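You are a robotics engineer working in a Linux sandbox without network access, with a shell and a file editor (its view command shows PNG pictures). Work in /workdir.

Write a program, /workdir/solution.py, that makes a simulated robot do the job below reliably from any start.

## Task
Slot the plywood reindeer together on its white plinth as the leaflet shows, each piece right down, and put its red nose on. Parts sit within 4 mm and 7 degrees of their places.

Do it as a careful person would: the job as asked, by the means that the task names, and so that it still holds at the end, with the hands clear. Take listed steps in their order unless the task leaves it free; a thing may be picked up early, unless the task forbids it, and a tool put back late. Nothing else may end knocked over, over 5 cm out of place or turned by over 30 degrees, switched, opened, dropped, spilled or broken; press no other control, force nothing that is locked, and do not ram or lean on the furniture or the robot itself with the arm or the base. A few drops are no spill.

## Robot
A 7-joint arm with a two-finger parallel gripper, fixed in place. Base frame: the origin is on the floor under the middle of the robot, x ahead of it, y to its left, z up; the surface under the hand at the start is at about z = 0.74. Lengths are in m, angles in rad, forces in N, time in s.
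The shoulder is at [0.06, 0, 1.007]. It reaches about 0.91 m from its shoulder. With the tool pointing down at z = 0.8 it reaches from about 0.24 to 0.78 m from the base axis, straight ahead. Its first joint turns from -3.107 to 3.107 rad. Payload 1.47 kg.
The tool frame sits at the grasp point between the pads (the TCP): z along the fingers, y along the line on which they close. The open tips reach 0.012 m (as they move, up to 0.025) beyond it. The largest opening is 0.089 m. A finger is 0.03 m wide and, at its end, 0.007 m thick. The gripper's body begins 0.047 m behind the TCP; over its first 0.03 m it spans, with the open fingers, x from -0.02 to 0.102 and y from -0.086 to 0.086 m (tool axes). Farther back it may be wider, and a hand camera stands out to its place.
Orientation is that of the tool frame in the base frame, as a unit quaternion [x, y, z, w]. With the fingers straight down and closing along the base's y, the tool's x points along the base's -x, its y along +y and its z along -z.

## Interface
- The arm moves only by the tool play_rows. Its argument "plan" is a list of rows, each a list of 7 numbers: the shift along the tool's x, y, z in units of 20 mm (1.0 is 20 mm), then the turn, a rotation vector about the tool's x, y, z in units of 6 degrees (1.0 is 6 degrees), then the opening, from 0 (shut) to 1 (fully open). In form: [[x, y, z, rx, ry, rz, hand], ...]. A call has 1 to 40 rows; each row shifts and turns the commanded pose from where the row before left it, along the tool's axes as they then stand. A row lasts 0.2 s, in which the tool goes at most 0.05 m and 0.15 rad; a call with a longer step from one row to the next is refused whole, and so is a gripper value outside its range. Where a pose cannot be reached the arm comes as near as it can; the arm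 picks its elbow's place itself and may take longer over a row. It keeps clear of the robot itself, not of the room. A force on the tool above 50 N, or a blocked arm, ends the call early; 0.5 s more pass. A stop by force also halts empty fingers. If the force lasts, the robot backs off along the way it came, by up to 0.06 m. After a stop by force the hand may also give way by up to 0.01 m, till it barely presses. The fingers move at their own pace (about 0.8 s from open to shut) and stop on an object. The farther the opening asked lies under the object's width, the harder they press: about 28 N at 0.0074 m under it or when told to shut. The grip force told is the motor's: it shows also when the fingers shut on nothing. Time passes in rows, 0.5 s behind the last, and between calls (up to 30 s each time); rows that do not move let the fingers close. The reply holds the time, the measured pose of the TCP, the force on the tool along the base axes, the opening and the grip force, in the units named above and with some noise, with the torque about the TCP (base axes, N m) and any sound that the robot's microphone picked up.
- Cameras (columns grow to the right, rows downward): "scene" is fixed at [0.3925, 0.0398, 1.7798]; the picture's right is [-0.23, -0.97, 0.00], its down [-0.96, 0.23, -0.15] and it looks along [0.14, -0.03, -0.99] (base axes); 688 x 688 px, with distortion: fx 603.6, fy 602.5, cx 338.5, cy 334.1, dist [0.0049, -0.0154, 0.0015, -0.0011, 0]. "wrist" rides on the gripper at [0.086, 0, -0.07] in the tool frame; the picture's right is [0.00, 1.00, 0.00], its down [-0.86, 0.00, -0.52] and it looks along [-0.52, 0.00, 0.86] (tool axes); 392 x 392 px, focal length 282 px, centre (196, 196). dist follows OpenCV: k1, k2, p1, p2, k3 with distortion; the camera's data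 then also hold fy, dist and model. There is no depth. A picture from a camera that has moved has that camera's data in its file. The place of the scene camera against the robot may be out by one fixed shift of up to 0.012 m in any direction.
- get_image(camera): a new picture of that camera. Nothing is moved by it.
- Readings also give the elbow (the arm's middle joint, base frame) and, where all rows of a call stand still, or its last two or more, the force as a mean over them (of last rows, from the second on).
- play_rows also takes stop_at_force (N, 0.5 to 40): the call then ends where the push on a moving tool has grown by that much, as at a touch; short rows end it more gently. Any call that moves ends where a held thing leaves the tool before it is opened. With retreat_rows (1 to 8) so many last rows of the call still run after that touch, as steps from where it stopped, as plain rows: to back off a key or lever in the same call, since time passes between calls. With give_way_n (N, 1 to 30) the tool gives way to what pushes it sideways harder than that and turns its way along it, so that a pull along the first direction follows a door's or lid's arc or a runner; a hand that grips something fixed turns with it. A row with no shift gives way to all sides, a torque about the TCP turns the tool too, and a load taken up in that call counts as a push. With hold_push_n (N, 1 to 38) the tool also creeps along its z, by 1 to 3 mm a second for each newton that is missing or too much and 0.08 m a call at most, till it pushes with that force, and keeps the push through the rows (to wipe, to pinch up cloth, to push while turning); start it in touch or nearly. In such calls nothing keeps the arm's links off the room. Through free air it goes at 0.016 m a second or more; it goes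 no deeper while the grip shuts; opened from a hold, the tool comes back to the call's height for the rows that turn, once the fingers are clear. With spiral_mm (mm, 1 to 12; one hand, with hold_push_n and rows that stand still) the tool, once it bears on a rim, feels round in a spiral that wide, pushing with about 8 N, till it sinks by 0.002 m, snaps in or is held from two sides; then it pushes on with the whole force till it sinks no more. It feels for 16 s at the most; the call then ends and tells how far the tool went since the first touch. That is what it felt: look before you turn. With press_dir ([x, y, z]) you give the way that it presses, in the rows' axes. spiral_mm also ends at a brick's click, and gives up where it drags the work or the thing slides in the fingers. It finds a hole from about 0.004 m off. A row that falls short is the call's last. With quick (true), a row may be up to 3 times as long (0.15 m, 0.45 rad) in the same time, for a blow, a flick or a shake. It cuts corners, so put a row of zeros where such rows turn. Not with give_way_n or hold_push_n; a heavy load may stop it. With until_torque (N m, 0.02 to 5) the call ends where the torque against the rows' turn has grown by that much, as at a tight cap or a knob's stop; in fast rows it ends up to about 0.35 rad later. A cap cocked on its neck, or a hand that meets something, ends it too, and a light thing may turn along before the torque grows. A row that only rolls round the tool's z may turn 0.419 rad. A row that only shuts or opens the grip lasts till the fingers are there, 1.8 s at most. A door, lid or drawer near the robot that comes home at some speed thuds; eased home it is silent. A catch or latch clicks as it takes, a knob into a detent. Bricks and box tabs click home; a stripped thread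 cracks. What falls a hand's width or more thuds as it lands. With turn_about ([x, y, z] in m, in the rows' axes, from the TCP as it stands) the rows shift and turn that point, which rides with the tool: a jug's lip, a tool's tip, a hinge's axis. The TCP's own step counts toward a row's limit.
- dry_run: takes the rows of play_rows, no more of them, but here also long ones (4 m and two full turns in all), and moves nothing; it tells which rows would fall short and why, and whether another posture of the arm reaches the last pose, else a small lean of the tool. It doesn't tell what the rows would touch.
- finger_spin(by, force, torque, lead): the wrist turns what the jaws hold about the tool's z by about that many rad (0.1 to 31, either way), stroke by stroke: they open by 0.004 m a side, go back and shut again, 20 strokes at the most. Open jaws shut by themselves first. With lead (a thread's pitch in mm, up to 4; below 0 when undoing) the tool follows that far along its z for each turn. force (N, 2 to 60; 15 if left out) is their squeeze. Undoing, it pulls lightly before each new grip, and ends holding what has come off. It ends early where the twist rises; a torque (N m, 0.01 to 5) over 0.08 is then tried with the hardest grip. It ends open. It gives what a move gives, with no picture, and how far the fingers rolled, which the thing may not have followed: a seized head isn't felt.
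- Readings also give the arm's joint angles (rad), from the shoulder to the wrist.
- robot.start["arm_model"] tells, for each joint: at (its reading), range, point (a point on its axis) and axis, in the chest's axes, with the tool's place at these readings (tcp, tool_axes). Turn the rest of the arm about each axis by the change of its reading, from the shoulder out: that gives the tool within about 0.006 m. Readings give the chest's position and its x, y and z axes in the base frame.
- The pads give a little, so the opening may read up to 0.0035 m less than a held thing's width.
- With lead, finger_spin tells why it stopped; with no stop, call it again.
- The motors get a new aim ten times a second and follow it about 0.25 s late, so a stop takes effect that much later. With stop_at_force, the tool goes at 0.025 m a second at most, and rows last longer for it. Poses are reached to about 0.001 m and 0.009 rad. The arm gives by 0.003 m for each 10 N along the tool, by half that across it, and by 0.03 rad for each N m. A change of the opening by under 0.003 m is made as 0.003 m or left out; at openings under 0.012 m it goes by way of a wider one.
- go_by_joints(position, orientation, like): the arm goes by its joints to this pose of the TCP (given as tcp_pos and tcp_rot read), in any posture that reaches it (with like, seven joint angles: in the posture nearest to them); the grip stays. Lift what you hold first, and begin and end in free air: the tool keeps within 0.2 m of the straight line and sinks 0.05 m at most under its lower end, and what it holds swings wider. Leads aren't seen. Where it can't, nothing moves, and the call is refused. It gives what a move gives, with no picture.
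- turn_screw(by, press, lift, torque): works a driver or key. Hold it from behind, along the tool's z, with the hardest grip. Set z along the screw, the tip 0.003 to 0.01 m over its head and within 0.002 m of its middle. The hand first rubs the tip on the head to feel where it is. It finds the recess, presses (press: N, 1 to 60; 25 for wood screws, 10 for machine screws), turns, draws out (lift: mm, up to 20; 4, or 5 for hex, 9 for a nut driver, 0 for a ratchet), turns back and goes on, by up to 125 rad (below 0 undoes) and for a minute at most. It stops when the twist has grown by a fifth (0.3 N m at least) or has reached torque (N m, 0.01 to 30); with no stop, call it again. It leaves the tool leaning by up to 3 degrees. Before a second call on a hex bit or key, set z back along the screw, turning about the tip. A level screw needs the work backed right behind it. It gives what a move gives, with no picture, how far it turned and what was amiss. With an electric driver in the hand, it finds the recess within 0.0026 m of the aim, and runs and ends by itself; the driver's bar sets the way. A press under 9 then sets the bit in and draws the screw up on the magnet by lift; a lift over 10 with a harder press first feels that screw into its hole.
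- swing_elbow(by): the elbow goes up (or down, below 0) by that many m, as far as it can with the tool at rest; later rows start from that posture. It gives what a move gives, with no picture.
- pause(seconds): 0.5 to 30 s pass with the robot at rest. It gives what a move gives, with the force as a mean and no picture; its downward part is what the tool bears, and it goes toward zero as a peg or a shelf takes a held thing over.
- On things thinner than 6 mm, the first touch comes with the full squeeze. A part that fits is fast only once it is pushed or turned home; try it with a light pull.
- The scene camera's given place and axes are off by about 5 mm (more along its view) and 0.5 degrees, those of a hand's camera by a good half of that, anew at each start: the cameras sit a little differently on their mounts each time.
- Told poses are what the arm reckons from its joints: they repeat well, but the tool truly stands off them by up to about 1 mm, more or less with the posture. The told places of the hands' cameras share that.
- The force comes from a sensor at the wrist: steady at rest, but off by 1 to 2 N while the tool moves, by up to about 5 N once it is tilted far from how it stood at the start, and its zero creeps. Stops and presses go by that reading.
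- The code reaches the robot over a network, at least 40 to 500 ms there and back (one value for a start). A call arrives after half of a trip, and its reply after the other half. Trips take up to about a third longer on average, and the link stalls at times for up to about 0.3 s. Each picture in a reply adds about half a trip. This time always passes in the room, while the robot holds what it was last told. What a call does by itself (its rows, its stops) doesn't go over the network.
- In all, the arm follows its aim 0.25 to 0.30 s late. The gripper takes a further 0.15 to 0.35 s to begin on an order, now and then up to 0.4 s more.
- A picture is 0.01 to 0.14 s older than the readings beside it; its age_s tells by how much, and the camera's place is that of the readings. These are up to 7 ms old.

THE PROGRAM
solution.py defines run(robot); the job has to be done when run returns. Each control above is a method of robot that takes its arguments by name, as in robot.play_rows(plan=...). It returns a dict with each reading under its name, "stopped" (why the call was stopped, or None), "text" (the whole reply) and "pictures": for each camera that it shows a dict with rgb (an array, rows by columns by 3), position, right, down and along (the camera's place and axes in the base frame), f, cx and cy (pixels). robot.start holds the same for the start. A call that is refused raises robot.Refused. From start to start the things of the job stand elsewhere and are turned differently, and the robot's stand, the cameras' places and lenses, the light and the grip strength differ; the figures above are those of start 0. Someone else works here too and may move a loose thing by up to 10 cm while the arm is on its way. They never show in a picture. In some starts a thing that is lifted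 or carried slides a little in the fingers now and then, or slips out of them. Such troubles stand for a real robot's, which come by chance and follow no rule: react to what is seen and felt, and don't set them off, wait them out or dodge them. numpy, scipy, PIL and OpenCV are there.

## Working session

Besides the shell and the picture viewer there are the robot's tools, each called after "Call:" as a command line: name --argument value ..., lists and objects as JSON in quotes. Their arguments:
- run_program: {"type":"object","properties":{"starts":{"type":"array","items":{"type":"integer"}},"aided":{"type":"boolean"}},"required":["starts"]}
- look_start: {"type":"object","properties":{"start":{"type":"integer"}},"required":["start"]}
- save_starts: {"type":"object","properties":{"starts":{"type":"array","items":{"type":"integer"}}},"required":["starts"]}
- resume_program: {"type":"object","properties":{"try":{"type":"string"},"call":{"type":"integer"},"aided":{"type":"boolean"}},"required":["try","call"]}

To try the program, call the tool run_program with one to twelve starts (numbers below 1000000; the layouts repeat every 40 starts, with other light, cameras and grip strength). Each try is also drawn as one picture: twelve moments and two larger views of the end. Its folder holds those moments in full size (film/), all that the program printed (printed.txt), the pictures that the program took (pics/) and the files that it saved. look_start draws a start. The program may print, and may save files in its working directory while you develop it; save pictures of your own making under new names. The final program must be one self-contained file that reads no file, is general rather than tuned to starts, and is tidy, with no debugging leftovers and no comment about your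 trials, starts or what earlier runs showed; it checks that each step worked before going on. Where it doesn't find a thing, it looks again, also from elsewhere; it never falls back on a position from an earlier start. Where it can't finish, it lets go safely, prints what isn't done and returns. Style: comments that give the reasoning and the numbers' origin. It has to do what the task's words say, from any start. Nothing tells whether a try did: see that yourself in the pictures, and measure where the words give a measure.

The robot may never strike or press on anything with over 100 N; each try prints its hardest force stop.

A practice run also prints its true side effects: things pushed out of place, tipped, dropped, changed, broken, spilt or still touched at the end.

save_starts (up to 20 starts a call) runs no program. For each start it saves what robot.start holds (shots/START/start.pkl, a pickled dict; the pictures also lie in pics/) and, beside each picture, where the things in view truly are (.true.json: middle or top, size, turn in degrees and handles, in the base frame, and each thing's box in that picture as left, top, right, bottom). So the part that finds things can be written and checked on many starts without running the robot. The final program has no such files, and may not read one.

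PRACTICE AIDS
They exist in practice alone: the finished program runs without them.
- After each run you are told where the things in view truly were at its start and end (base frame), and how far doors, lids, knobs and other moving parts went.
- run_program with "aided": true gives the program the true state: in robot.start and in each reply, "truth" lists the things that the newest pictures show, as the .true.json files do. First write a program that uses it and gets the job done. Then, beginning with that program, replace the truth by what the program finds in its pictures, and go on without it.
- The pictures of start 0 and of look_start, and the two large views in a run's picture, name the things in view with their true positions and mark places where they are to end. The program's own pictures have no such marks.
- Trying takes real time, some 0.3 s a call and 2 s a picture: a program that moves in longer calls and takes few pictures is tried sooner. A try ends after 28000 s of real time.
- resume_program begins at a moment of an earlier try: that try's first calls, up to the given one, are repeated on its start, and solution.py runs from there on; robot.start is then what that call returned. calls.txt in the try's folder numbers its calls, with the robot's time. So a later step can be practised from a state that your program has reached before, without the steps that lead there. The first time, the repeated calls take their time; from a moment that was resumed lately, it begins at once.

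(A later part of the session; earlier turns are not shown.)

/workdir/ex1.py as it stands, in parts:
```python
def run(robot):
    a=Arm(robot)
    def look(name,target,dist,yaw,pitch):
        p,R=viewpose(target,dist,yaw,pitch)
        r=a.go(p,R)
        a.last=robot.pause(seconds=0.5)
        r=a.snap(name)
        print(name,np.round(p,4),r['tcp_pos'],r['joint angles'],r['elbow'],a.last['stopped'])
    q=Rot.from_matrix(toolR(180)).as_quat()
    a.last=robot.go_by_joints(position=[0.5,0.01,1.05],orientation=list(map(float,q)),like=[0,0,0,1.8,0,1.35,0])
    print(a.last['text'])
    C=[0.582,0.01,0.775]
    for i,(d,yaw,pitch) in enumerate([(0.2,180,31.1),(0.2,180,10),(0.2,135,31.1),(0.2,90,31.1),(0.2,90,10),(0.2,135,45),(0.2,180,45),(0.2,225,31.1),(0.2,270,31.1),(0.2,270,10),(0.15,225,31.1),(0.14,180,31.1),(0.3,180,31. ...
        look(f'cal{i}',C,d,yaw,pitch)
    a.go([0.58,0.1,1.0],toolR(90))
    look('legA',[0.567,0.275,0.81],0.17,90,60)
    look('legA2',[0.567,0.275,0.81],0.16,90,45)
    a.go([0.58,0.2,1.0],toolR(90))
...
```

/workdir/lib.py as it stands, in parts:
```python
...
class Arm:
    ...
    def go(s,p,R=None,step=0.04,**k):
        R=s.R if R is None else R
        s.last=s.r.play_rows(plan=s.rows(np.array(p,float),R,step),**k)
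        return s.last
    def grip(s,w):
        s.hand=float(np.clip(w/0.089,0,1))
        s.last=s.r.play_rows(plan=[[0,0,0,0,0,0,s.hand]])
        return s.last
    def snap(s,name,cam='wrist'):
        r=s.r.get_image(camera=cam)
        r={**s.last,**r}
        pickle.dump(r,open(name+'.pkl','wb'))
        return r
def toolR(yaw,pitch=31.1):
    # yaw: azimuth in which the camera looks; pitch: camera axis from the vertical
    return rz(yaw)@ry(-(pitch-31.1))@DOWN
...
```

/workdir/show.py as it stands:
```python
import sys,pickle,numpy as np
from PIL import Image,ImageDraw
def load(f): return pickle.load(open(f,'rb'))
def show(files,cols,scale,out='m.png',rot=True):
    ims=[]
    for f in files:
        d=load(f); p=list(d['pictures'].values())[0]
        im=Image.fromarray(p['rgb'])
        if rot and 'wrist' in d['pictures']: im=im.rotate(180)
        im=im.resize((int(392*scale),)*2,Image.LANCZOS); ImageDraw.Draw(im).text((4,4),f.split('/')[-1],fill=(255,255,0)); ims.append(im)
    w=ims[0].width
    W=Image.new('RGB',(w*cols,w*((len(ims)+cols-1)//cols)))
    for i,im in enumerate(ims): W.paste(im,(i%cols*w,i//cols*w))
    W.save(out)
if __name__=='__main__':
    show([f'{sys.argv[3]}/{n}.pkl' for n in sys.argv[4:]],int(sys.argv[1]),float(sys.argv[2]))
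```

View /workdir/m.png

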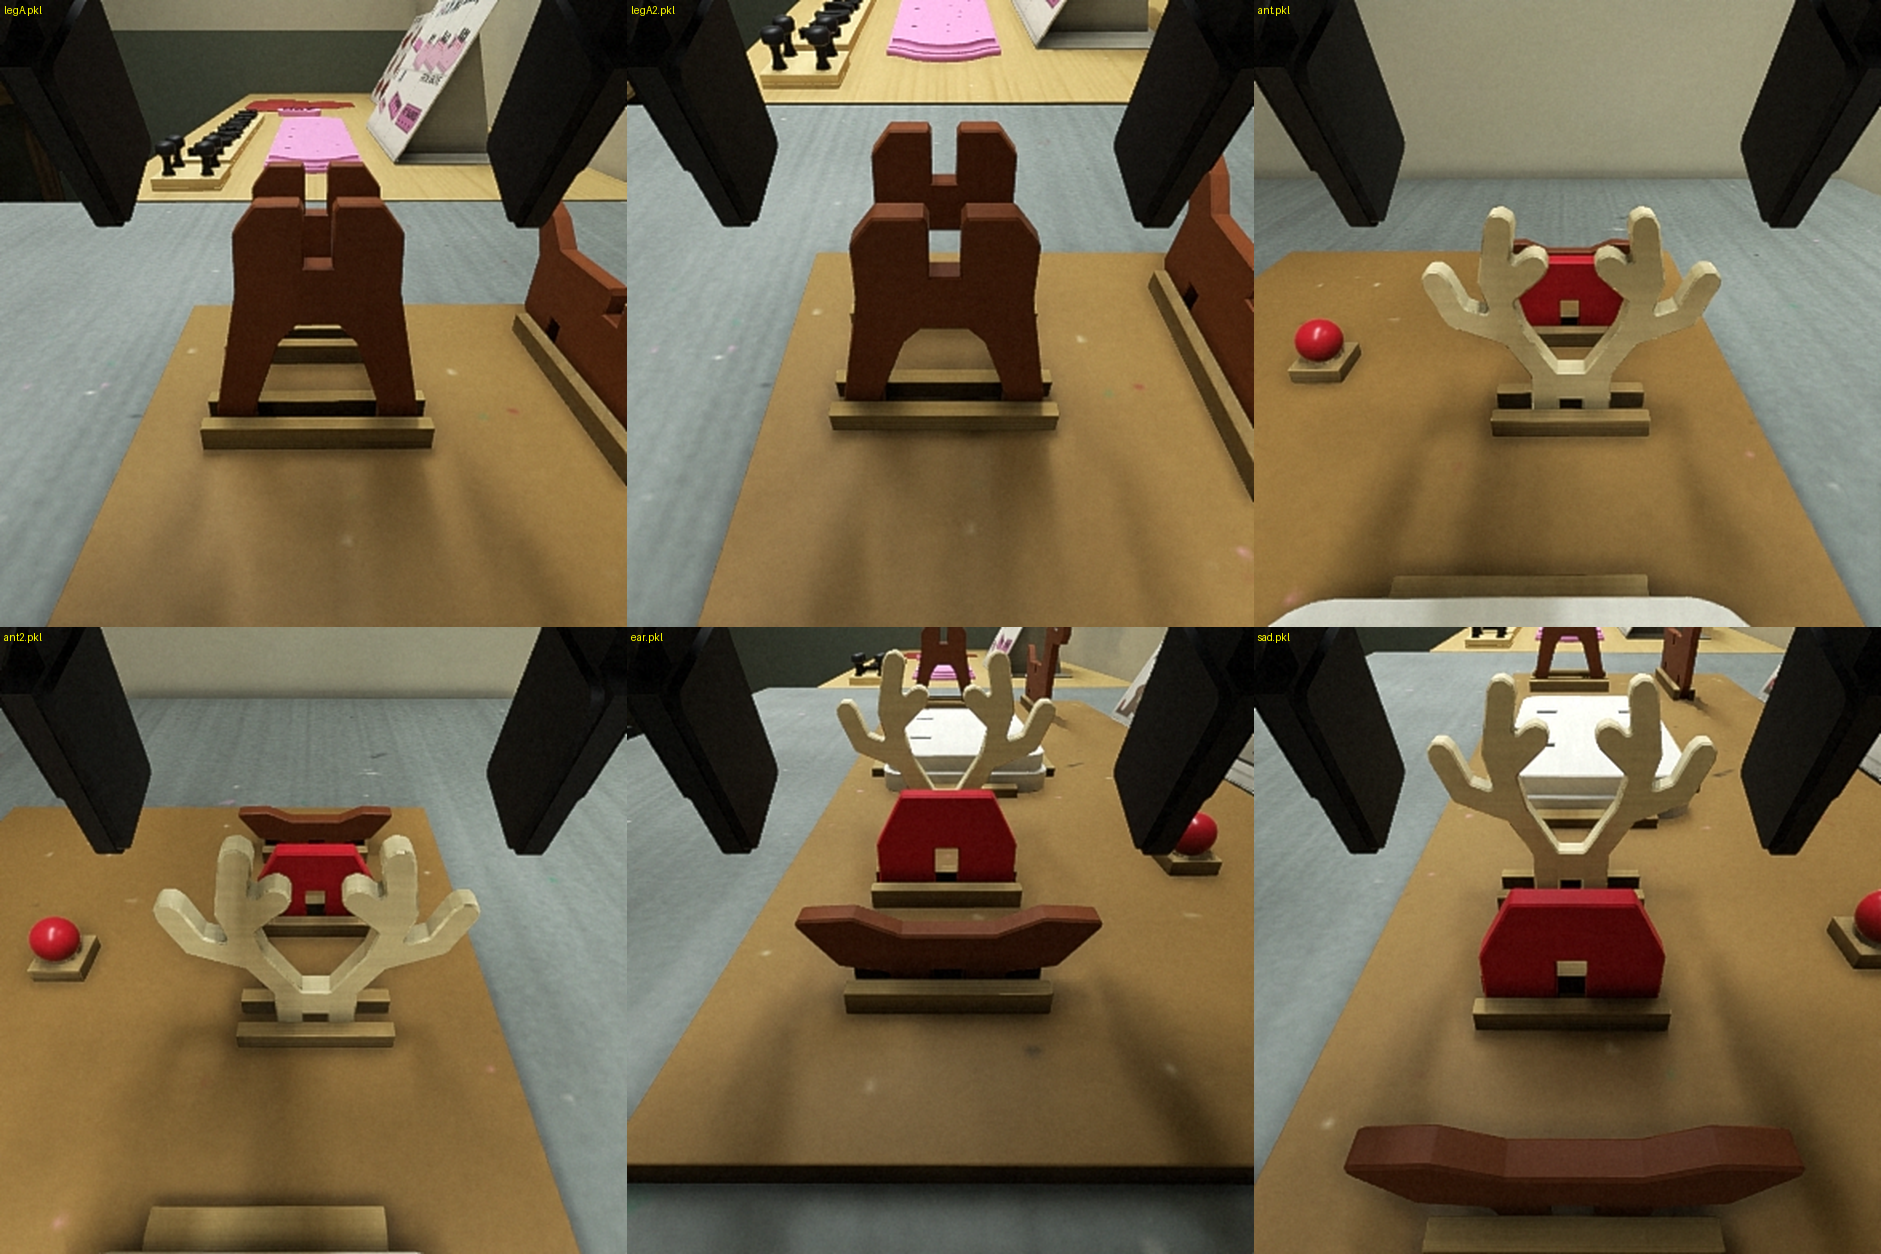

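```bash
cd /workdir; cat > vis0.py <<'E'
import numpy as np, cv2, pickle
from scipy.spatial.transform import Rotation as Rot
from scipy.ndimage import map_coordinates
from scipy.optimize import least_squares
def load(f): return pickle.load(open(f,'rb'))
class Cam:
    def __init__(s,pic,corr=np.zeros(6)):
        s.pic=pic; s.rgb=pic['rgb']
        R=np.array([pic['right'],pic['down'],pic['along']]).T
        u,_,vt=np.linalg.svd(R); R=u@vt
        s.R0=R; s.p0=np.array(pic['position'])*1000
        s.set(corr)
        s.f=pic['f']; s.c=np.array([pic['cx'],pic['cy']])
    def set(s,corr):
        s.p=s.p0+s.R0@corr[:3]; s.R=s.R0@Rot.from_rotvec(np.radians(corr[3:6])).as_matrix()
    def proj(s,X):
        Y=(X-s.p)@s.R
        return Y[...,:2]/Y[...,2:]*s.f+s.c-0.5
def rectify(cam,o,u,v,ur,vr,sc=8):
    U,V=np.meshgrid(np.arange(ur[0],ur[1],1/sc),np.arange(vr[1],vr[0],-1/sc))
    X=np.array(o)+U[...,None]*np.array(u)+V[...,None]*np.array(v)
    q=cam.proj(X).astype(np.float32)
    return cv2.remap(cam.rgb,q[...,0],q[...,1],cv2.INTER_CUBIC)
def grid(im,ur,vr,sc=8,step=10,gamma=1):
    im=(255*(im/255.)**gamma).astype(np.uint8); ov=im.copy()
    for u in range(int(np.ceil(ur[0]/step))*step,int(ur[1]),step):
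        x=int(round((u-ur[0])*sc)); cv2.line(ov,(x,0),(x,im.shape[0]),(0,255,255),1); cv2.putText(im,str(u),(x+2,12),0,0.4,(255,255,0));cv2.putText(ov,str(u),(x+2,12),0,0.4,(255,255,0))
    for v in range(int(np.ceil(vr[0]/step))*step,int(vr[1]),step):
        y=int(round((vr[1]-v)*sc)); cv2.line(ov,(0,y),(im.shape[1],y),(0,255,255),1); cv2.putText(im,str(v),(2,y-2),0,0.4,(255,255,0));cv2.putText(ov,str(v),(2,y-2),0,0.4,(255,255,0))
    return cv2.addWeighted(im,0.7,ov,0.3,0)
def save(im,f='m.png'): cv2.imwrite(f,im[...,::-1])
E
cat > t1.py <<'E'
from vis0 import *
ims=[]
for i in [0,3,8,11]:
    c=Cam(load(f'runs/006_start0/cal{i}.pkl')['pictures']['wrist'])
    ims.append(grid(rectify(c,[582,10,775],[0,-1,0],[1,0,0],(-115,115),(-70,70),4),(-115,115),(-70,70),4,gamma=2))
save(np.vstack([np.hstack(ims[:2]),np.hstack(ims[2:])]))
E
python3 t1.py
```

```text
(no output)
```

View /workdir/m.png

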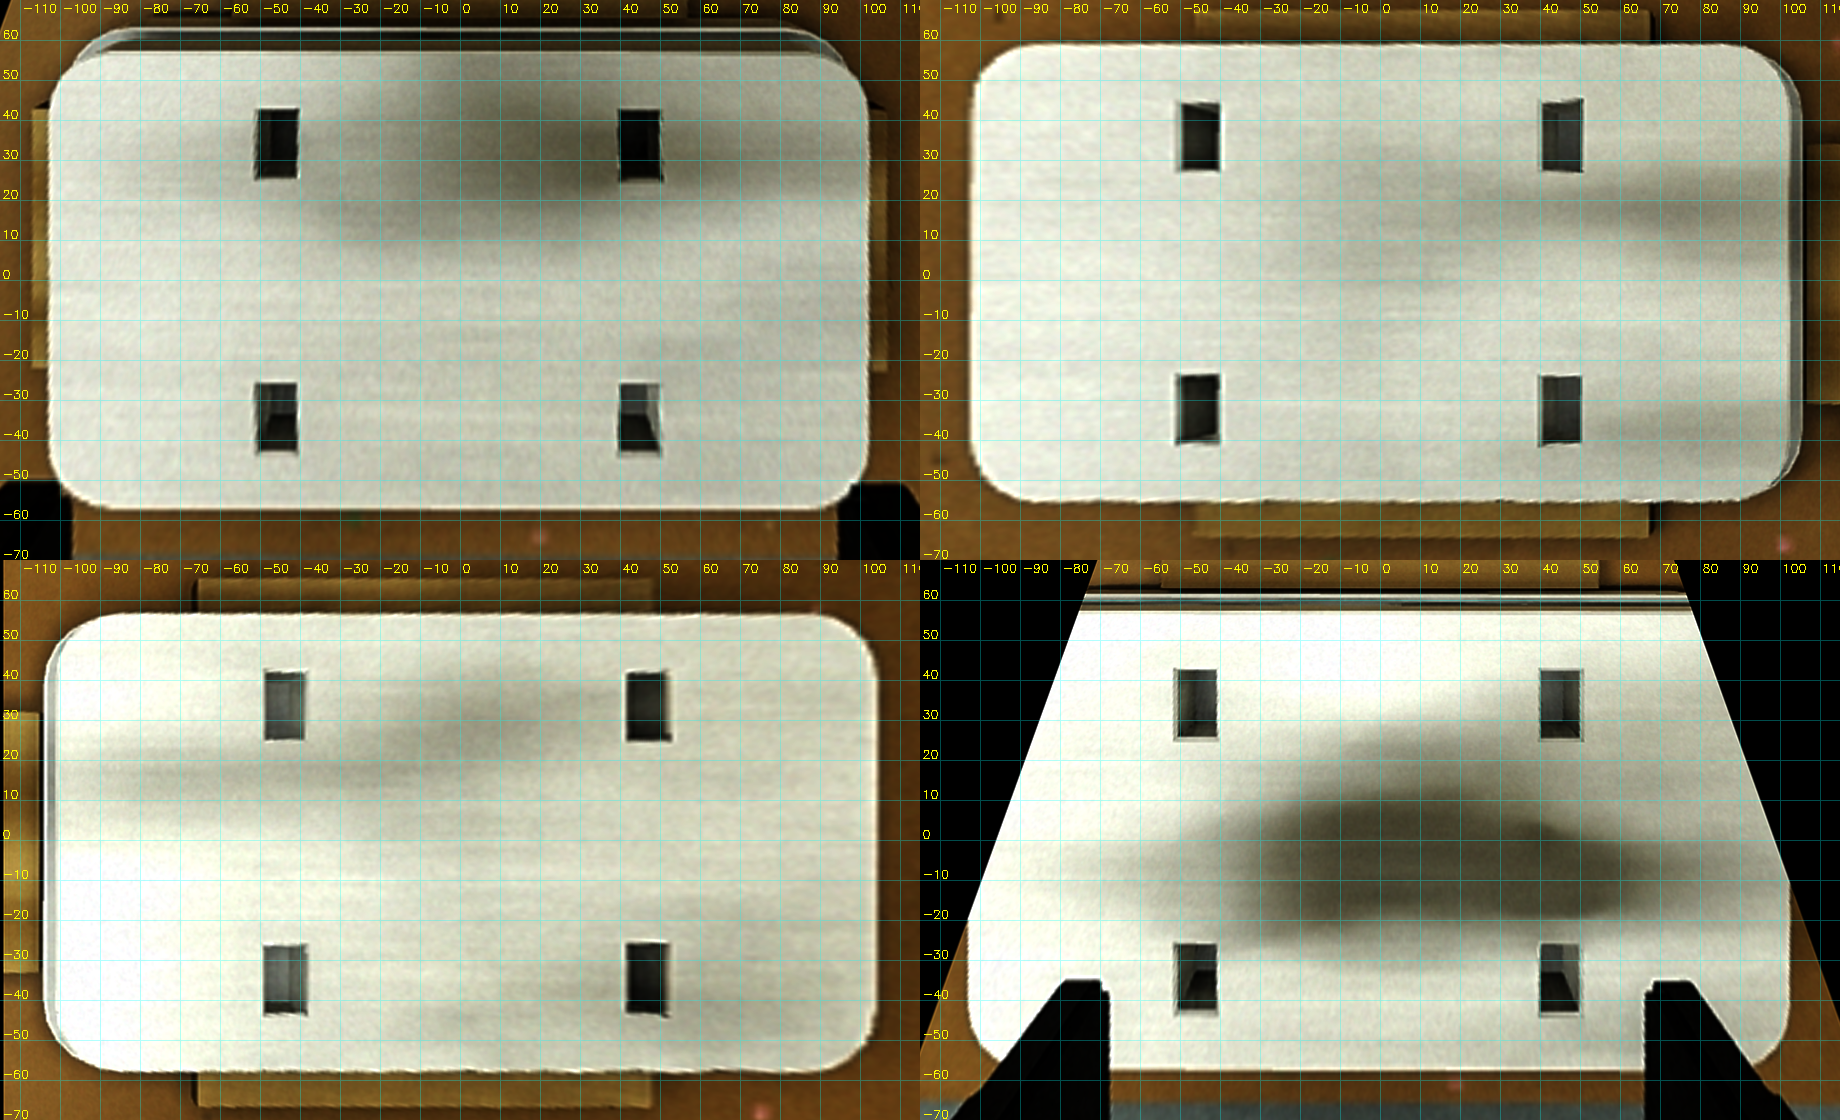

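```bash
cd /workdir; cat >> vis0.py <<'E'
def edge_search(img,q,n,r,pol=None):
    t=np.stack([-n[:,1],n[:,0]],1)
    s=np.arange(-r-1,r+1.01,0.25)
    P=q[:,None,None,:]+s[None,:,None,None]*n[:,None,None,:]+np.array([-1,0,1.])[None,None,:,None]*t[:,None,None,:]
    P=P.astype(np.float32).reshape(len(q),-1,2)
    v=cv2.remap(img,P[...,0],P[...,1],cv2.INTER_CUBIC,borderMode=cv2.BORDER_REPLICATE).reshape(len(q),len(s),3,-1).mean(2)
    d=v[:,6:]-v[:,:-6]; s=s[3:-3]
    g=np.linalg.norm(d,axis=2) if pol is None else np.maximum(d@pol,0)
    k=np.clip(g.argmax(1),1,len(s)-2); i=np.arange(len(q))
    a,b,c=g[i,k-1],g[i,k],g[i,k+1]
    off=s[k]+0.25*np.clip((a-c)/(2*(a-2*b+c)-1e-9),-1,1)
    return off,b
E
cat > t2.py <<'E'
from vis0 import *
import sys
cams=[Cam(load(f'runs/006_start0/cal{i}.pkl')['pictures']['wrist']) for i in range(13)]
def model(g):
    hu,hv,a,b,L,W=g; P=[];N=[]
    for su in(-1,1):
        for sv in(-1,1):
            for s in(-1,1):
                for t in np.linspace(-.7,.7,7): P.append([su*hu+s*a,sv*hv+t*b]);N.append([-s,0])
                for t in np.linspace(-.5,.5,4): P.append([su*hu+t*a,sv*hv+s*b]);N.append([0,-s])
    for s in(-1,1):
        for t in np.linspace(-80,80,30): P.append([t,s*W]);N.append([0,s])
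        for t in np.linspace(-35,35,14): P.append([s*L,t]);N.append([s,0])
    return np.array(P),np.array(N,float)
def world(x):
    P,N=model(x[10:16]); R=Rot.from_euler('z',-90+x[9],degrees=True).as_matrix()
    return np.c_[P,0*P[:,0]]@R.T+x[6:9],np.c_[N,0*P[:,0]]@R.T
x=np.r_[np.zeros(6),582,10,775,0,45,34,5.2,8.5,102,57]
for r in (5,3,2,2):
    X,N=world(x); obs=[]
    for c in cams:
        c.set(x[:6]); q=c.proj(X); T=np.cross(N,[0,0,1]); t=c.proj(X+T*.1)-q; t/=np.linalg.norm(t,axis=1)[:,None]; n=np.stack([-t[:,1],t[:,0]],1)
        n*=np.sign(((c.proj(X+N*.1)-q)*n).sum(1))[:,None]
        off,g=edge_search(c.rgb.astype(np.float32),q,n,r,-np.ones(3)/3)
        sil=((c.p-X)*N).sum(1)<0
        ok=(g>15)&(q>4).all(1)&(q<388).all(1)&sil&~((q[:,1]>245)&(abs(q[:,0]-196)>100))
        obs.append((ok,(q+n*off[:,None])[ok],n[ok]))
    def res(x,split=False):
        X,N=world(x); o=[]
        for c,(ok,e,n) in zip(cams,obs):
            c.set(x[:6]); o.append(((c.proj(X[ok])-e)*n).sum(1))
        return o if split else np.concatenate(o)
    s=least_squares(res,x,loss='soft_l1',f_scale=0.3); x=s.x
    print(np.round(x,2),np.round([np.sqrt(np.mean(o**2)) for o in res(x,True)],2))
# per-view offsets
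for i,(c,(ok,e,n)) in enumerate(zip(cams,obs)):
    def r1(d):
        y=x.copy(); y[6:10]+=d; X,N=world(y); c.set(x[:6]); return ((c.proj(X[ok])-e)*n).sum(1)
    s=least_squares(r1,np.zeros(4),loss='soft_l1',f_scale=0.3); print(i,np.round(s.x,2),np.round(np.std(s.fun),2))
E
python3 t2.py
```

```text
[ 1.4600e+00 -4.2000e-01  1.4000e+00  4.0000e-02 -5.0000e-02 -1.8000e-01
  5.8264e+02  9.2800e+00  7.7506e+02  1.2000e-01  4.4850e+01  3.3830e+01
  4.9100e+00  8.3400e+00  1.0174e+02  5.6880e+01] [0.16 1.19 0.78 0.26 0.44 1.3  0.2  0.6  0.31 0.25 2.08 0.27 0.2 ]
[ 1.5100e+00 -5.0000e-01  1.1000e+00  2.0000e-02 -6.0000e-02 -1.4000e-01
  5.8264e+02  9.2800e+00  7.7513e+02  6.0000e-02  4.4920e+01  3.3880e+01
  4.9400e+00  8.3900e+00  1.0185e+02  5.6920e+01] [0.16 1.23 0.81 0.25 0.51 0.32 0.2  0.6  0.32 0.24 0.38 0.25 0.2 ]
[ 1.5200e+00 -4.9000e-01  1.0900e+00  1.0000e-02 -6.0000e-02 -1.4000e-01
  5.8264e+02  9.2800e+00  7.7515e+02  5.0000e-02  4.4920e+01  3.3890e+01
  4.9400e+00  8.3900e+00  1.0184e+02  5.6920e+01] [0.16 1.14 0.81 0.25 0.36 0.31 0.2  0.61 0.32 0.24 0.18 0.24 0.2 ]
[ 1.5200e+00 -5.0000e-01  1.0800e+00  1.0000e-02 -6.0000e-02 -1.4000e-01
  5.8264e+02  9.2800e+00  7.7515e+02  5.0000e-02  4.4920e+01  3.3890e+01
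  4.9400e+00  8.3900e+00  1.0185e+02  5.6920e+01] [0.16 1.14 0.81 0.25 0.36 0.31 0.2  0.61 0.32 0.23 0.17 0.24 0.2 ]
0 [ 0.03 -0.01 -0.03  0.02] 0.15
1 [0.92 0.05 0.64 0.  ] 0.73
2 [ 0.5  -0.63  0.77  0.01] 0.43
3 [-0.06  0.05 -0.13 -0.02] 0.22
4 [ 0.07  0.11 -0.22 -0.02] 0.3
5 [ 0.13  0.05  0.02 -0.03] 0.28
6 [-0.15 -0.05 -0.14  0.06] 0.18
7 [ 0.48  0.43  0.89 -0.02] 0.27
8 [ 0.1   0.12 -0.01  0.01] 0.26
9 [-0.09  0.01 -0.19  0.01] 0.2
10 [-0.02  0.    0.14 -0.02] 0.1
11 [-0.15 -0.09 -0.13  0.01] 0.17
12 [-0.03 -0.09  0.12 -0.1 ] 0.17
```

```bash
cd /workdir; cat > t3.py <<'E'
from vis0 import *
corr=np.array([1.52,-.5,1.08,.01,-.06,-.14]); o=np.array([.64,-.72,.15])
def L(n,r='006'): return Cam(load(f'runs/{r}_start0/{n}.pkl')['pictures']['wrist'],corr)
ur=(-55,55);vr=(-2,108)
a=grid(rectify(L('legA'),o+[567,275-4.5,749],[1,0,0],[0,0,1],ur,vr,8),ur,vr,8,gamma=.6)
b=grid(rectify(L('ant'),o+[567,-180+4.5,749],[1,0,0],[0,0,1],ur,vr,8),ur,vr,8,gamma=1)
vr=(-2,50)
c=grid(rectify(L('ear'),o+[567,-310-4.5,749],[1,0,0],[0,0,1],ur,vr,8),ur,vr,8,gamma=.6)
d=grid(rectify(L('sad'),o+[567,-245-4.5,749],[1,0,0],[0,0,1],ur,vr,8),ur,vr,8,gamma=.6)
save(np.vstack([np.hstack([a,b]),np.hstack([c,d])]))
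ur=(-118,118);vr=(-2,132)
save(grid(rectify(L('body','004'),o+[697-4.5,262,749],[0,-1,0],[0,0,1],ur,vr,7),ur,vr,7,gamma=.6),'m1.png')
E
python3 t3.py
```

```text
(no output)
```

View /workdir/m.png

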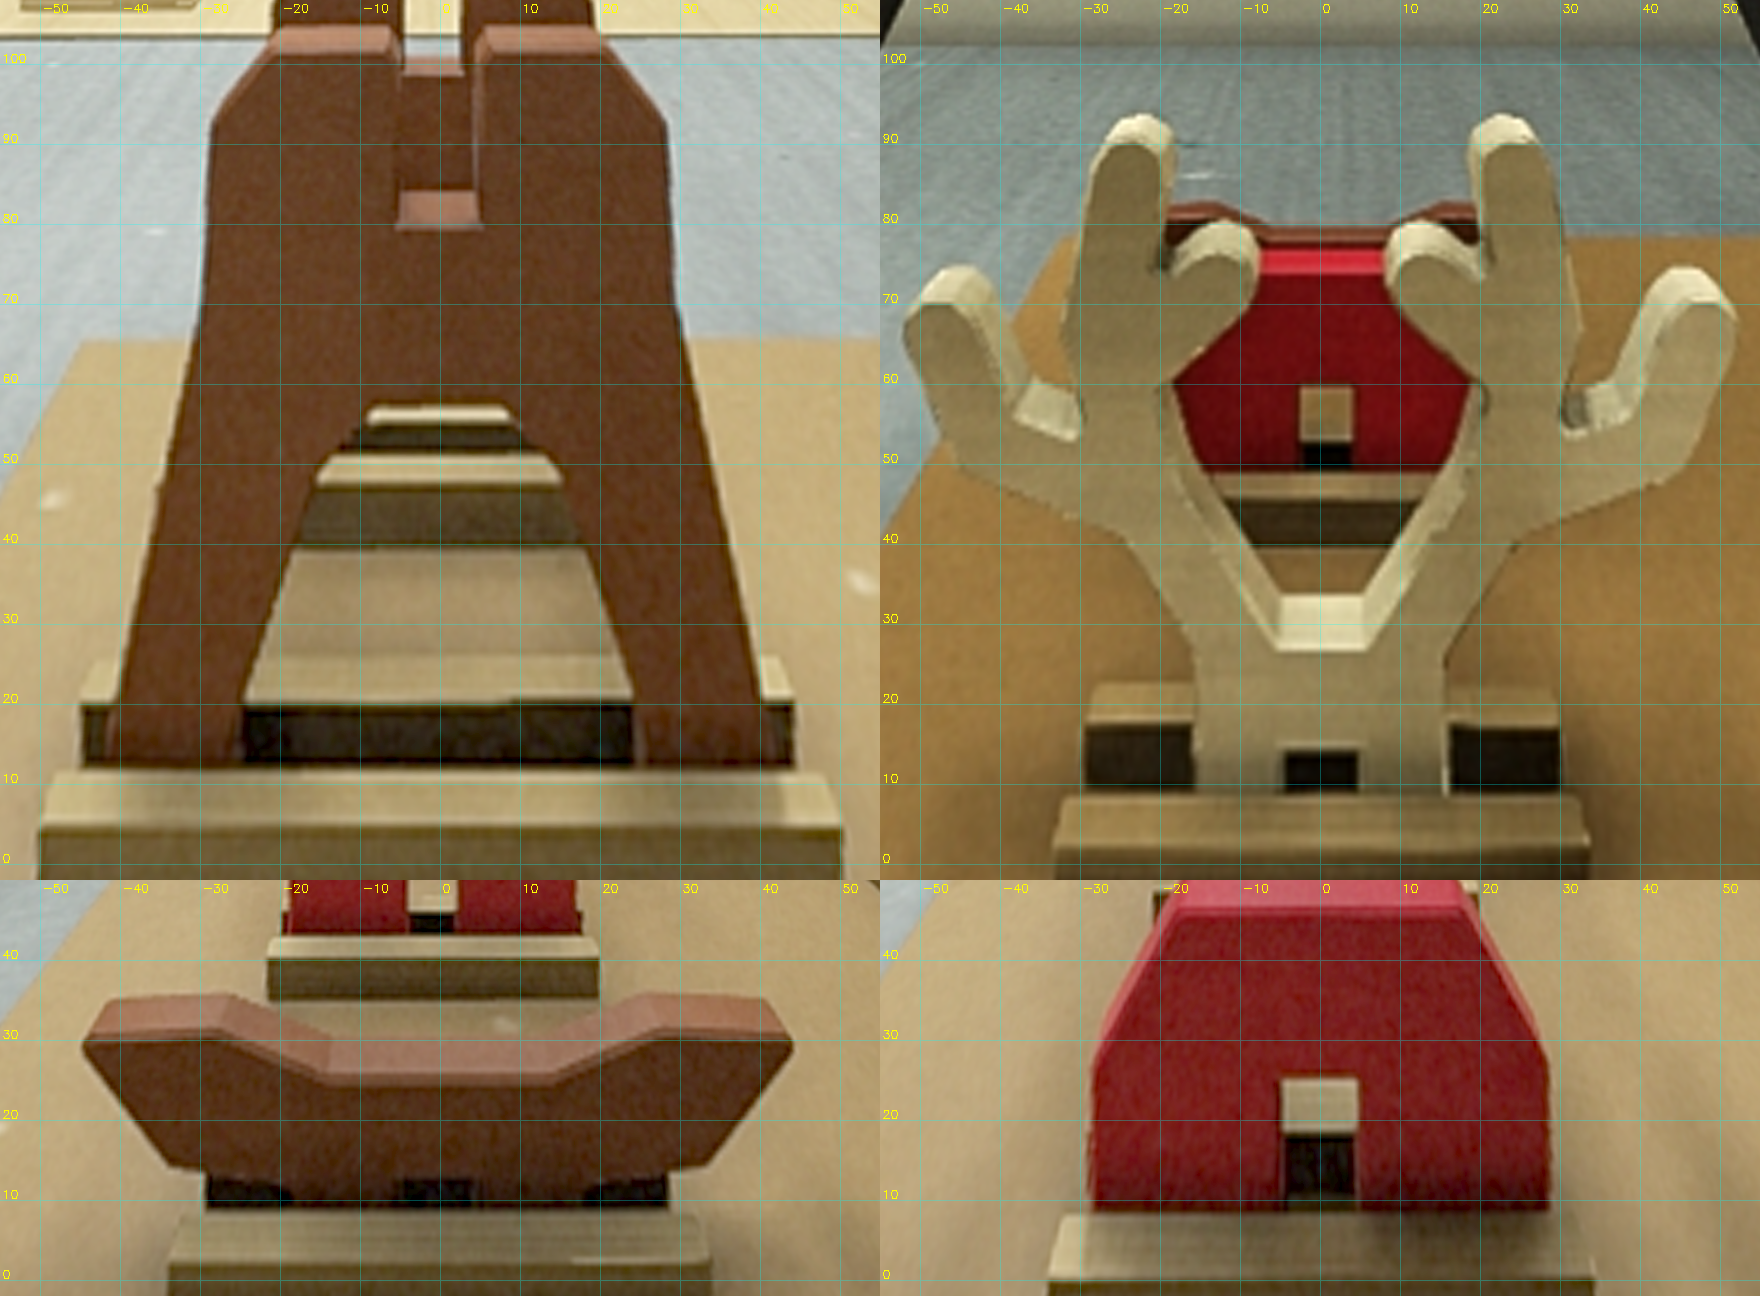

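View /workdir/m1.png

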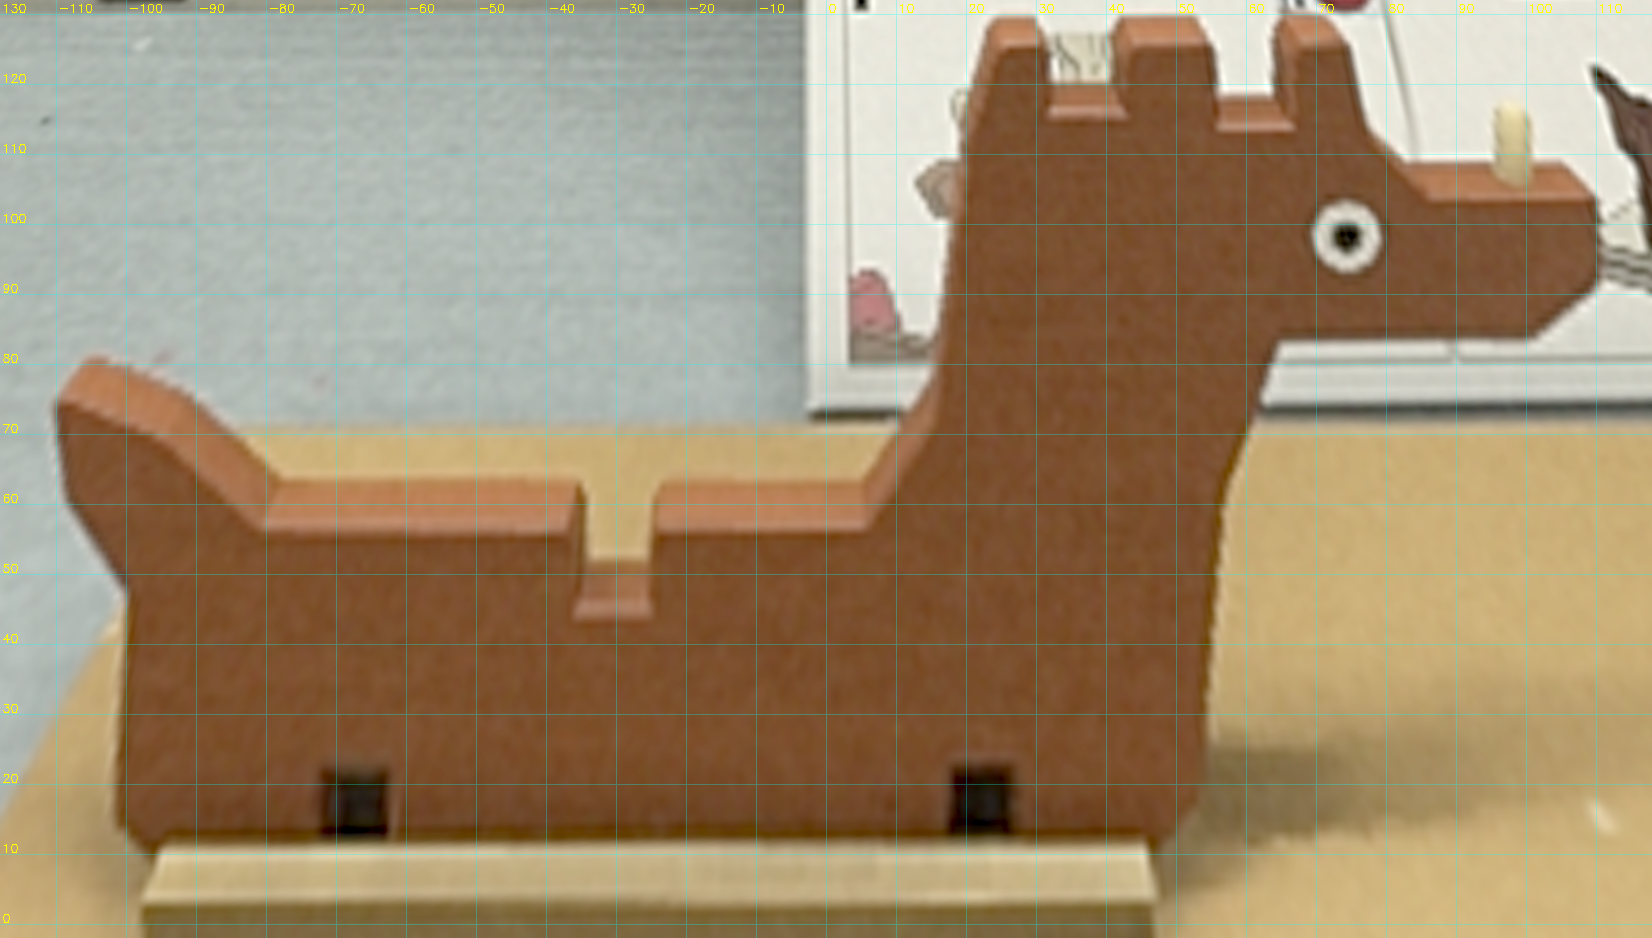

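```bash
cd /workdir; cat > ex1.py <<'E'
def run(robot):
    a=Arm(robot)
    def err(p,R): return np.round((a.p-p)*1000,2),np.round(np.degrees(Rot.from_matrix(a.R@R.T).as_rotvec()),2)
    def st(tag): print(tag,a.last['t'],a.last['tcp_pos'],a.last['ft_force'],a.last['wrist_torque'],a.last['width'],a.last['grip_force'],a.last['stopped'])
    def fine(p,R,n=3):
        p=np.array(p)
        a.go(p,R); print('go',err(p,R))
        for i in range(n):
            a.go(p,R); print('  again',err(p,R))
    R=toolR(180)
    q=Rot.from_matrix(R).as_quat()
    a.last=robot.go_by_joints(position=[0.5,0.01,1.05],orientation=list(map(float,q)),like=[0,0,0,1.8,0,1.35,0])
    o=np.array([.64,-.72,.15])/1000
    a.hand=0.03/0.089
    p=np.array([0.567,0.275,0.90])+o
    a.go(p+[0,0,0.03],R); print(err(p+[0,0,0.03],R))
    for i in range(3):
        a.last=robot.pause(seconds=0.5); print('pause',err(p+[0,0,0.03],R))
    for i in range(3):
        a.last=robot.play_rows(plan=[[0,0,0,0,0,0,a.hand]]); print('zero row',err(p+[0,0,0.03],R))
    fine(p,R)
    a.snap('pre')
    fine(p-[0,0,0.054],R,2)
    a.snap('around'); st('around')
    a.grip(0); st('grip'); print(a.last['text'])
    a.snap('gripped')
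    a.go(p+[0,0,0.0],R,step=0.015); st('lift')
    a.snap('lifted'); a.snap('lifted_s','scene')
    t=np.array([0.582,0.055,0.775+0.097+0.01])+o
    a.go(t+[0,0,0.02],R)
    fine(t,R); a.snap('hover'); st('hover')
    for i in range(8):
        a.go(t-[0,0,0.007+0.003*i],R,stop_at_force=6); st('down')
        if a.last['stopped']: break
    print(a.last['text'])
    a.snap('down')
    a.last=robot.play_rows(plan=[[0,0,0,0,0,0,a.hand]]*5,hold_push_n=12); st('push'); print(a.last['text'])
    a.snap('pushed')
    a.grip(0.03); st('open')
    a.go(a.p+[0,0,0.05],R); a.snap('after')
E
cat lib.py ex1.py > solution.py
```

```text
(no output)
```

Call:
run_program --starts '[0]' --aided true

```text
start 0: the program ran to its end; ended at 36 s after 39 calls; force stops 0; side effects: none; picture: runs/007_start0/film.png
truly, at the start (base frame, m): pair of reindeer legs middle [0.567, 0.335, 0.8], turned -90.0 degrees; pair of reindeer legs middle [0.567, 0.275, 0.8], turned -90.0 degrees; reindeer body middle [0.697, 0.262, 0.812], turned -90.0 degrees; reindeer saddle middle [0.567, -0.245, 0.772], turned -90.0 degrees; reindeer ears middle [0.567, -0.31, 0.764], turned -90.0 degrees; reindeer antlers middle [0.567, -0.18, 0.794], turned -90.0 degrees; reindeer nose middle [0.687, -0.215, 0.766], turned -90.0 degrees; reindeer plinth middle [0.582, 0.01, 0.762], turned -90.0 degrees; reindeer work board middle [0.637, 0.01, 0.752], turned -90.0 degrees
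truly, at the end (base frame, m): pair of reindeer legs middle [0.567, 0.335, 0.8], turned -90.0 degrees; pair of reindeer legs middle [0.583, 0.054, 0.814], turned -90.0 degrees; reindeer body middle [0.697, 0.262, 0.812], turned -90.0 degrees; reindeer saddle middle [0.567, -0.245, 0.772], turned -90.0 degrees; reindeer ears middle [0.567, -0.31, 0.764], turned -90.0 degrees; reindeer antlers middle [0.567, -0.18, 0.794], turned -90.0 degrees; reindeer nose middle [0.687, -0.215, 0.766], turned -90.0 degrees; reindeer plinth middle [0.583, 0.01, 0.762], turned -90.0 degrees; reindeer work board middle [0.637, 0.01, 0.752], turned -90.0 degrees; reindeer leaflet middle [0.896, 0.057, 0.873], turned -89.0 degrees
 angles: [0.318, 0.499, 0.209, 1.735, -0.126, 0.93, 0.578]
elbow: [0.233, 0.068, 1.24]
joints allow a turn about the tool's z of: [3.142, -4.014]
chest position: [0.0, 0.0001, 1.007]
chest axes: [[1.0, 0.0, 0.0], [0.0, 1.0, 0.0], [0.0, 0.0, 1.0]]
lift 22.2 [0.5673, 0.2738, 0.9004] [0.0, -0.4, -0.2] [0.07, 0.02, -0.01] 0.0088 27.6 None
go (array([ 0.86, -1.08,  1.15]), array([-0.11, -0.11, -0.11]))
  again (array([-0.34,  0.02, -0.65]), array([-0.11, -0.11, -0.11]))
  again (array([-0.54, -0.08, -0.25]), array([ 0.  ,  0.46, -0.11]))
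  again (array([0.66, 0.62, 0.65]), array([-0.11,  0.  ,  0.46]))
hover 27.4 [0.5833, 0.0549, 0.8828] [0.0, 0.1, -0.2] [-0.01, 0.0, 0.0] 0.0088 28.5 None
down 28.4 [0.5824, 0.0537, 0.8746] [0.1, 0.0, -0.2] [0.0, 0.02, 0.0] 0.0088 27.7 None
down 29.2 [0.5828, 0.0547, 0.8727] [-0.1, 0.2, -0.1] [-0.02, -0.01, 0.01] 0.0088 28.4 None
down 30.1 [0.5825, 0.0543, 0.8689] [-1.0, 0.7, 0.4] [0.1, 0.06, 0.02] 0.0088 27.9 None
down 30.9 [0.5828, 0.0544, 0.8686] [-2.0, 0.5, 4.7] [0.04, 0.21, 0.02] 0.0088 28.2 None
down 31.9 [0.5825, 0.0547, 0.8683] [0.3, 0.3, 0.0] [-0.03, 0.05, 0.0] 0.0088 28.0 stopped in row 1: the force on the tool changed by as much as was asked; the commanded pose now lies on the row's line, as far along as the tool got
t: 31.9
tcp_pos: [0.5825, 0.0547, 0.8683]
tcp_rot: [1.0, -0.001, 0.002, 0.001]
ft_force: [0.3, 0.3, 0.0]
wrist_torque: [-0.03, 0.05, 0.0]
width: 0.0088
grip_force: 28.0
joint angles: [0.016, 0.293, 0.094, 1.969, -0.038, 0.876, 0.133]
elbow: [0.194, 0.007, 1.2719]
joints allow a turn about the tool's z of: [3.142, -3.316]
chest position: [0.0, 0.0001, 1.007]
chest axes: [[1.0, 0.0, 0.0], [0.0, 1.0, 0.0], [0.0, 0.0, 1.0]]
stopped in row 1: the force on the tool changed by as much as was asked; the commanded pose now lies on the row's line, as far along as the tool got
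push 33.6 [0.5831, 0.0547, 0.8596] [-5.2, -0.3, 12.4] [-0.03, 0.25, -0.01] 0.0088 27.7 None
t: 33.6
tcp_pos: [0.5831, 0.0547, 0.8596]
tcp_rot: [1.0, -0.001, 0.002, 0.001]
ft_force: [-5.2, -0.3, 12.4]
mean force: [-3.3, -0.18, 7.63]
wrist_torque: [-0.03, 0.25, -0.01]
width: 0.0088
grip_force: 27.7
joint angles: [0.017, 0.309, 0.093, 1.972, -0.042, 0.859, 0.134]
elbow: [0.199, 0.0069, 1.2699]
joints allow a turn about the tool's z of: [3.142, -3.84]
chest position: [-0.0003, 0.0001, 1.007]
chest axes: [[1.0, 0.0, 0.0004], [0.0, 1.0, 0.0], [-0.0004, 0.0, 1.0]]
open 35.3 [0.5828, 0.0547, 0.8596] [-0.1, 0.0, -0.1] [0.0, -0.01, 0.0] 0.0296 0.0 None
```

```bash
cd /workdir; head -20 runs/007_start0/printed.txt; python3 show.py 4 1.2 runs/007_start0 pre around gripped lifted hover down pushed after
```

```text
(array([ 0.56, -1.28, -0.75]), array([-0.11, -0.23,  0.  ]))
pause (array([ 0.46, -1.28,  0.05]), array([-0.23, -0.23,  0.  ]))
pause (array([ 0.46, -1.28, -0.05]), array([-0.23, -0.23,  0.  ]))
pause (array([ 0.46, -1.28, -0.05]), array([-0.23, -0.23,  0.  ]))
zero row (array([ 0.76, -0.18, -1.25]), array([-0.23, -0.23,  0.  ]))
zero row (array([ 0.86, -0.18, -0.95]), array([-0.23, -0.23,  0.  ]))
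zero row (array([ 0.86, -0.18, -1.05]), array([-0.23, -0.23,  0.  ]))
go (array([-0.74, -0.38,  1.15]), array([0.  , 0.23, 0.  ]))
  again (array([ 0.36,  0.52, -0.45]), array([0.  , 0.23, 0.  ]))
  again (array([-0.34, -0.68, -0.75]), array([ 0.34, -0.34,  0.  ]))
  again (array([-0.14,  0.52,  0.85]), array([-0.23,  0.34,  0.  ]))
go (array([ 0.26, -0.08, -0.15]), array([ 0.11, -0.23,  0.  ]))
  again (array([ 0.16, -0.18, -0.45]), array([ 0.11, -0.23,  0.  ]))
  again (array([-0.04,  0.02,  0.35]), array([-0.34,  0.34,  0.  ]))
around 19.2 [0.5676, 0.2743, 0.8465] [-0.4, -0.5, -0.3] [0.06, -0.04, -0.01] 0.03 0.0 None
grip 20.7 [0.5674, 0.2748, 0.8458] [-0.1, 0.0, 0.1] [0.01, -0.01, -0.01] 0.0088 28.0 None
t: 20.7
tcp_pos: [0.5674, 0.2748, 0.8458]
tcp_rot: [1.0, 0.0, -0.003, 0.003]
ft_force: [-0.1, 0.0, 0.1]
```

View /workdir/m.png

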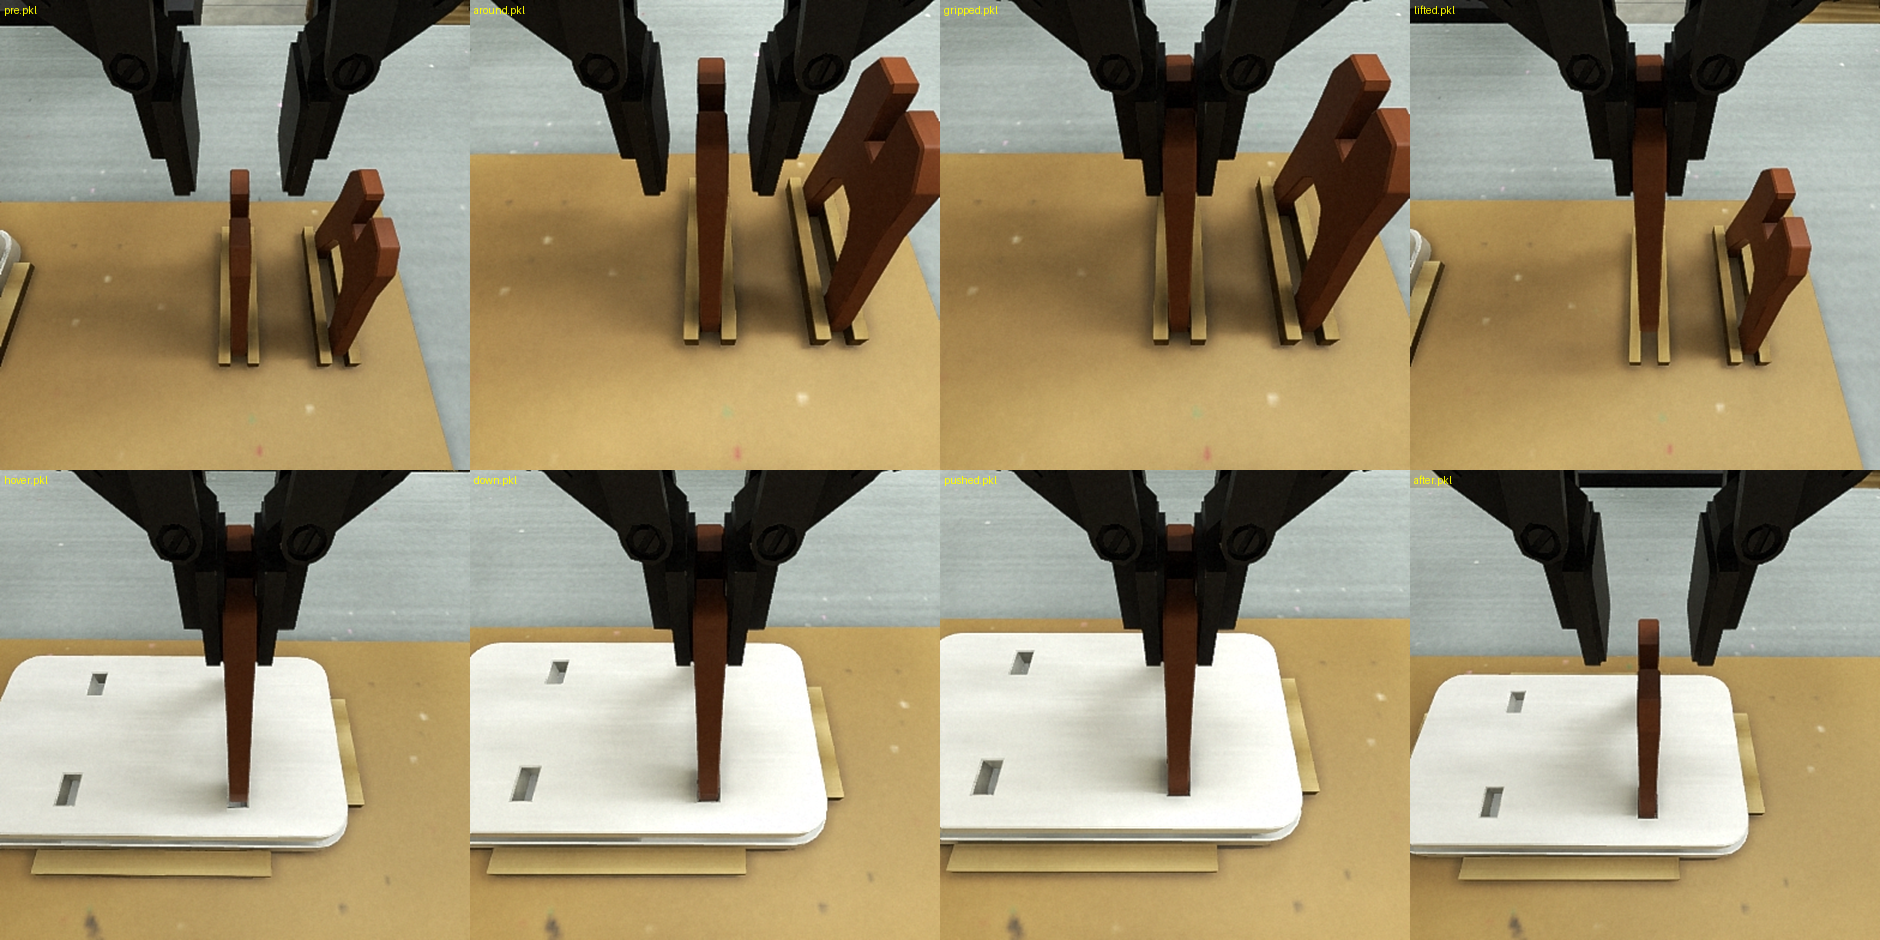

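```bash
cd /workdir; cat > ex1.py <<'E'
def run(robot):
    a=Arm(robot)
    R=toolR(180)
    q=Rot.from_matrix(R).as_quat()
    a.last=robot.go_by_joints(position=[0.58,0.05,0.95],orientation=list(map(float,q)),like=[0,0,0,1.8,0,1.35,0])
    C=np.array([0.58,0.05,0.95])
    def err(tag):
        pic=robot.get_image(camera='wrist')['pictures']['wrist']
        Rc=np.array([pic['right'],pic['down'],pic['along']]).T
        M=np.array([[0,1,0],[-.8563,0,-.5165],[-.5165,0,.8563]]).T
        Rt=Rc@M.T
        print(tag.ljust(14),a.last['t'],np.round((a.p-C)*1000,2),np.round((pic['position']-Rt@[0.086,0,-0.07]-C)*1000,2),np.round(np.degrees(Rot.from_matrix(Rt@R.T).as_rotvec()),2),a.last['joint angles'])
    def mv(d,n=1,z=0,**k):
        d=np.array(d)/1000
        C[:]+=d
        a.last=robot.play_rows(plan=[list(map(float,R.T@d/n/0.02))+[0,0,0,1]]*n+[[0,0,0,0,0,0,1]]*z,**k)
        err(str(d*1000)+str(k))
    err('start')
    for i in range(4): mv([0,0,0])
    a.last=robot.pause(seconds=2); err('pause')
    for i in range(4): mv([0,0,-10],2)
    for i in range(3): mv([0,0,10],2,4)
    for i in range(5): mv([0.3,0,0])
    for i in range(5): mv([-0.3,0,0])
    for i in range(5): mv([0,0.3,0])
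    for i in range(5): mv([0,-0.3,0])
    for i in range(6): mv([0,0,-3],stop_at_force=10)
    for i in range(4): mv([0,0,-5],5)
    mv([0,0,0],10)
    mv([0,0,0],10)
E
cat lib.py ex1.py > solution.py
```

```text
(no output)
```

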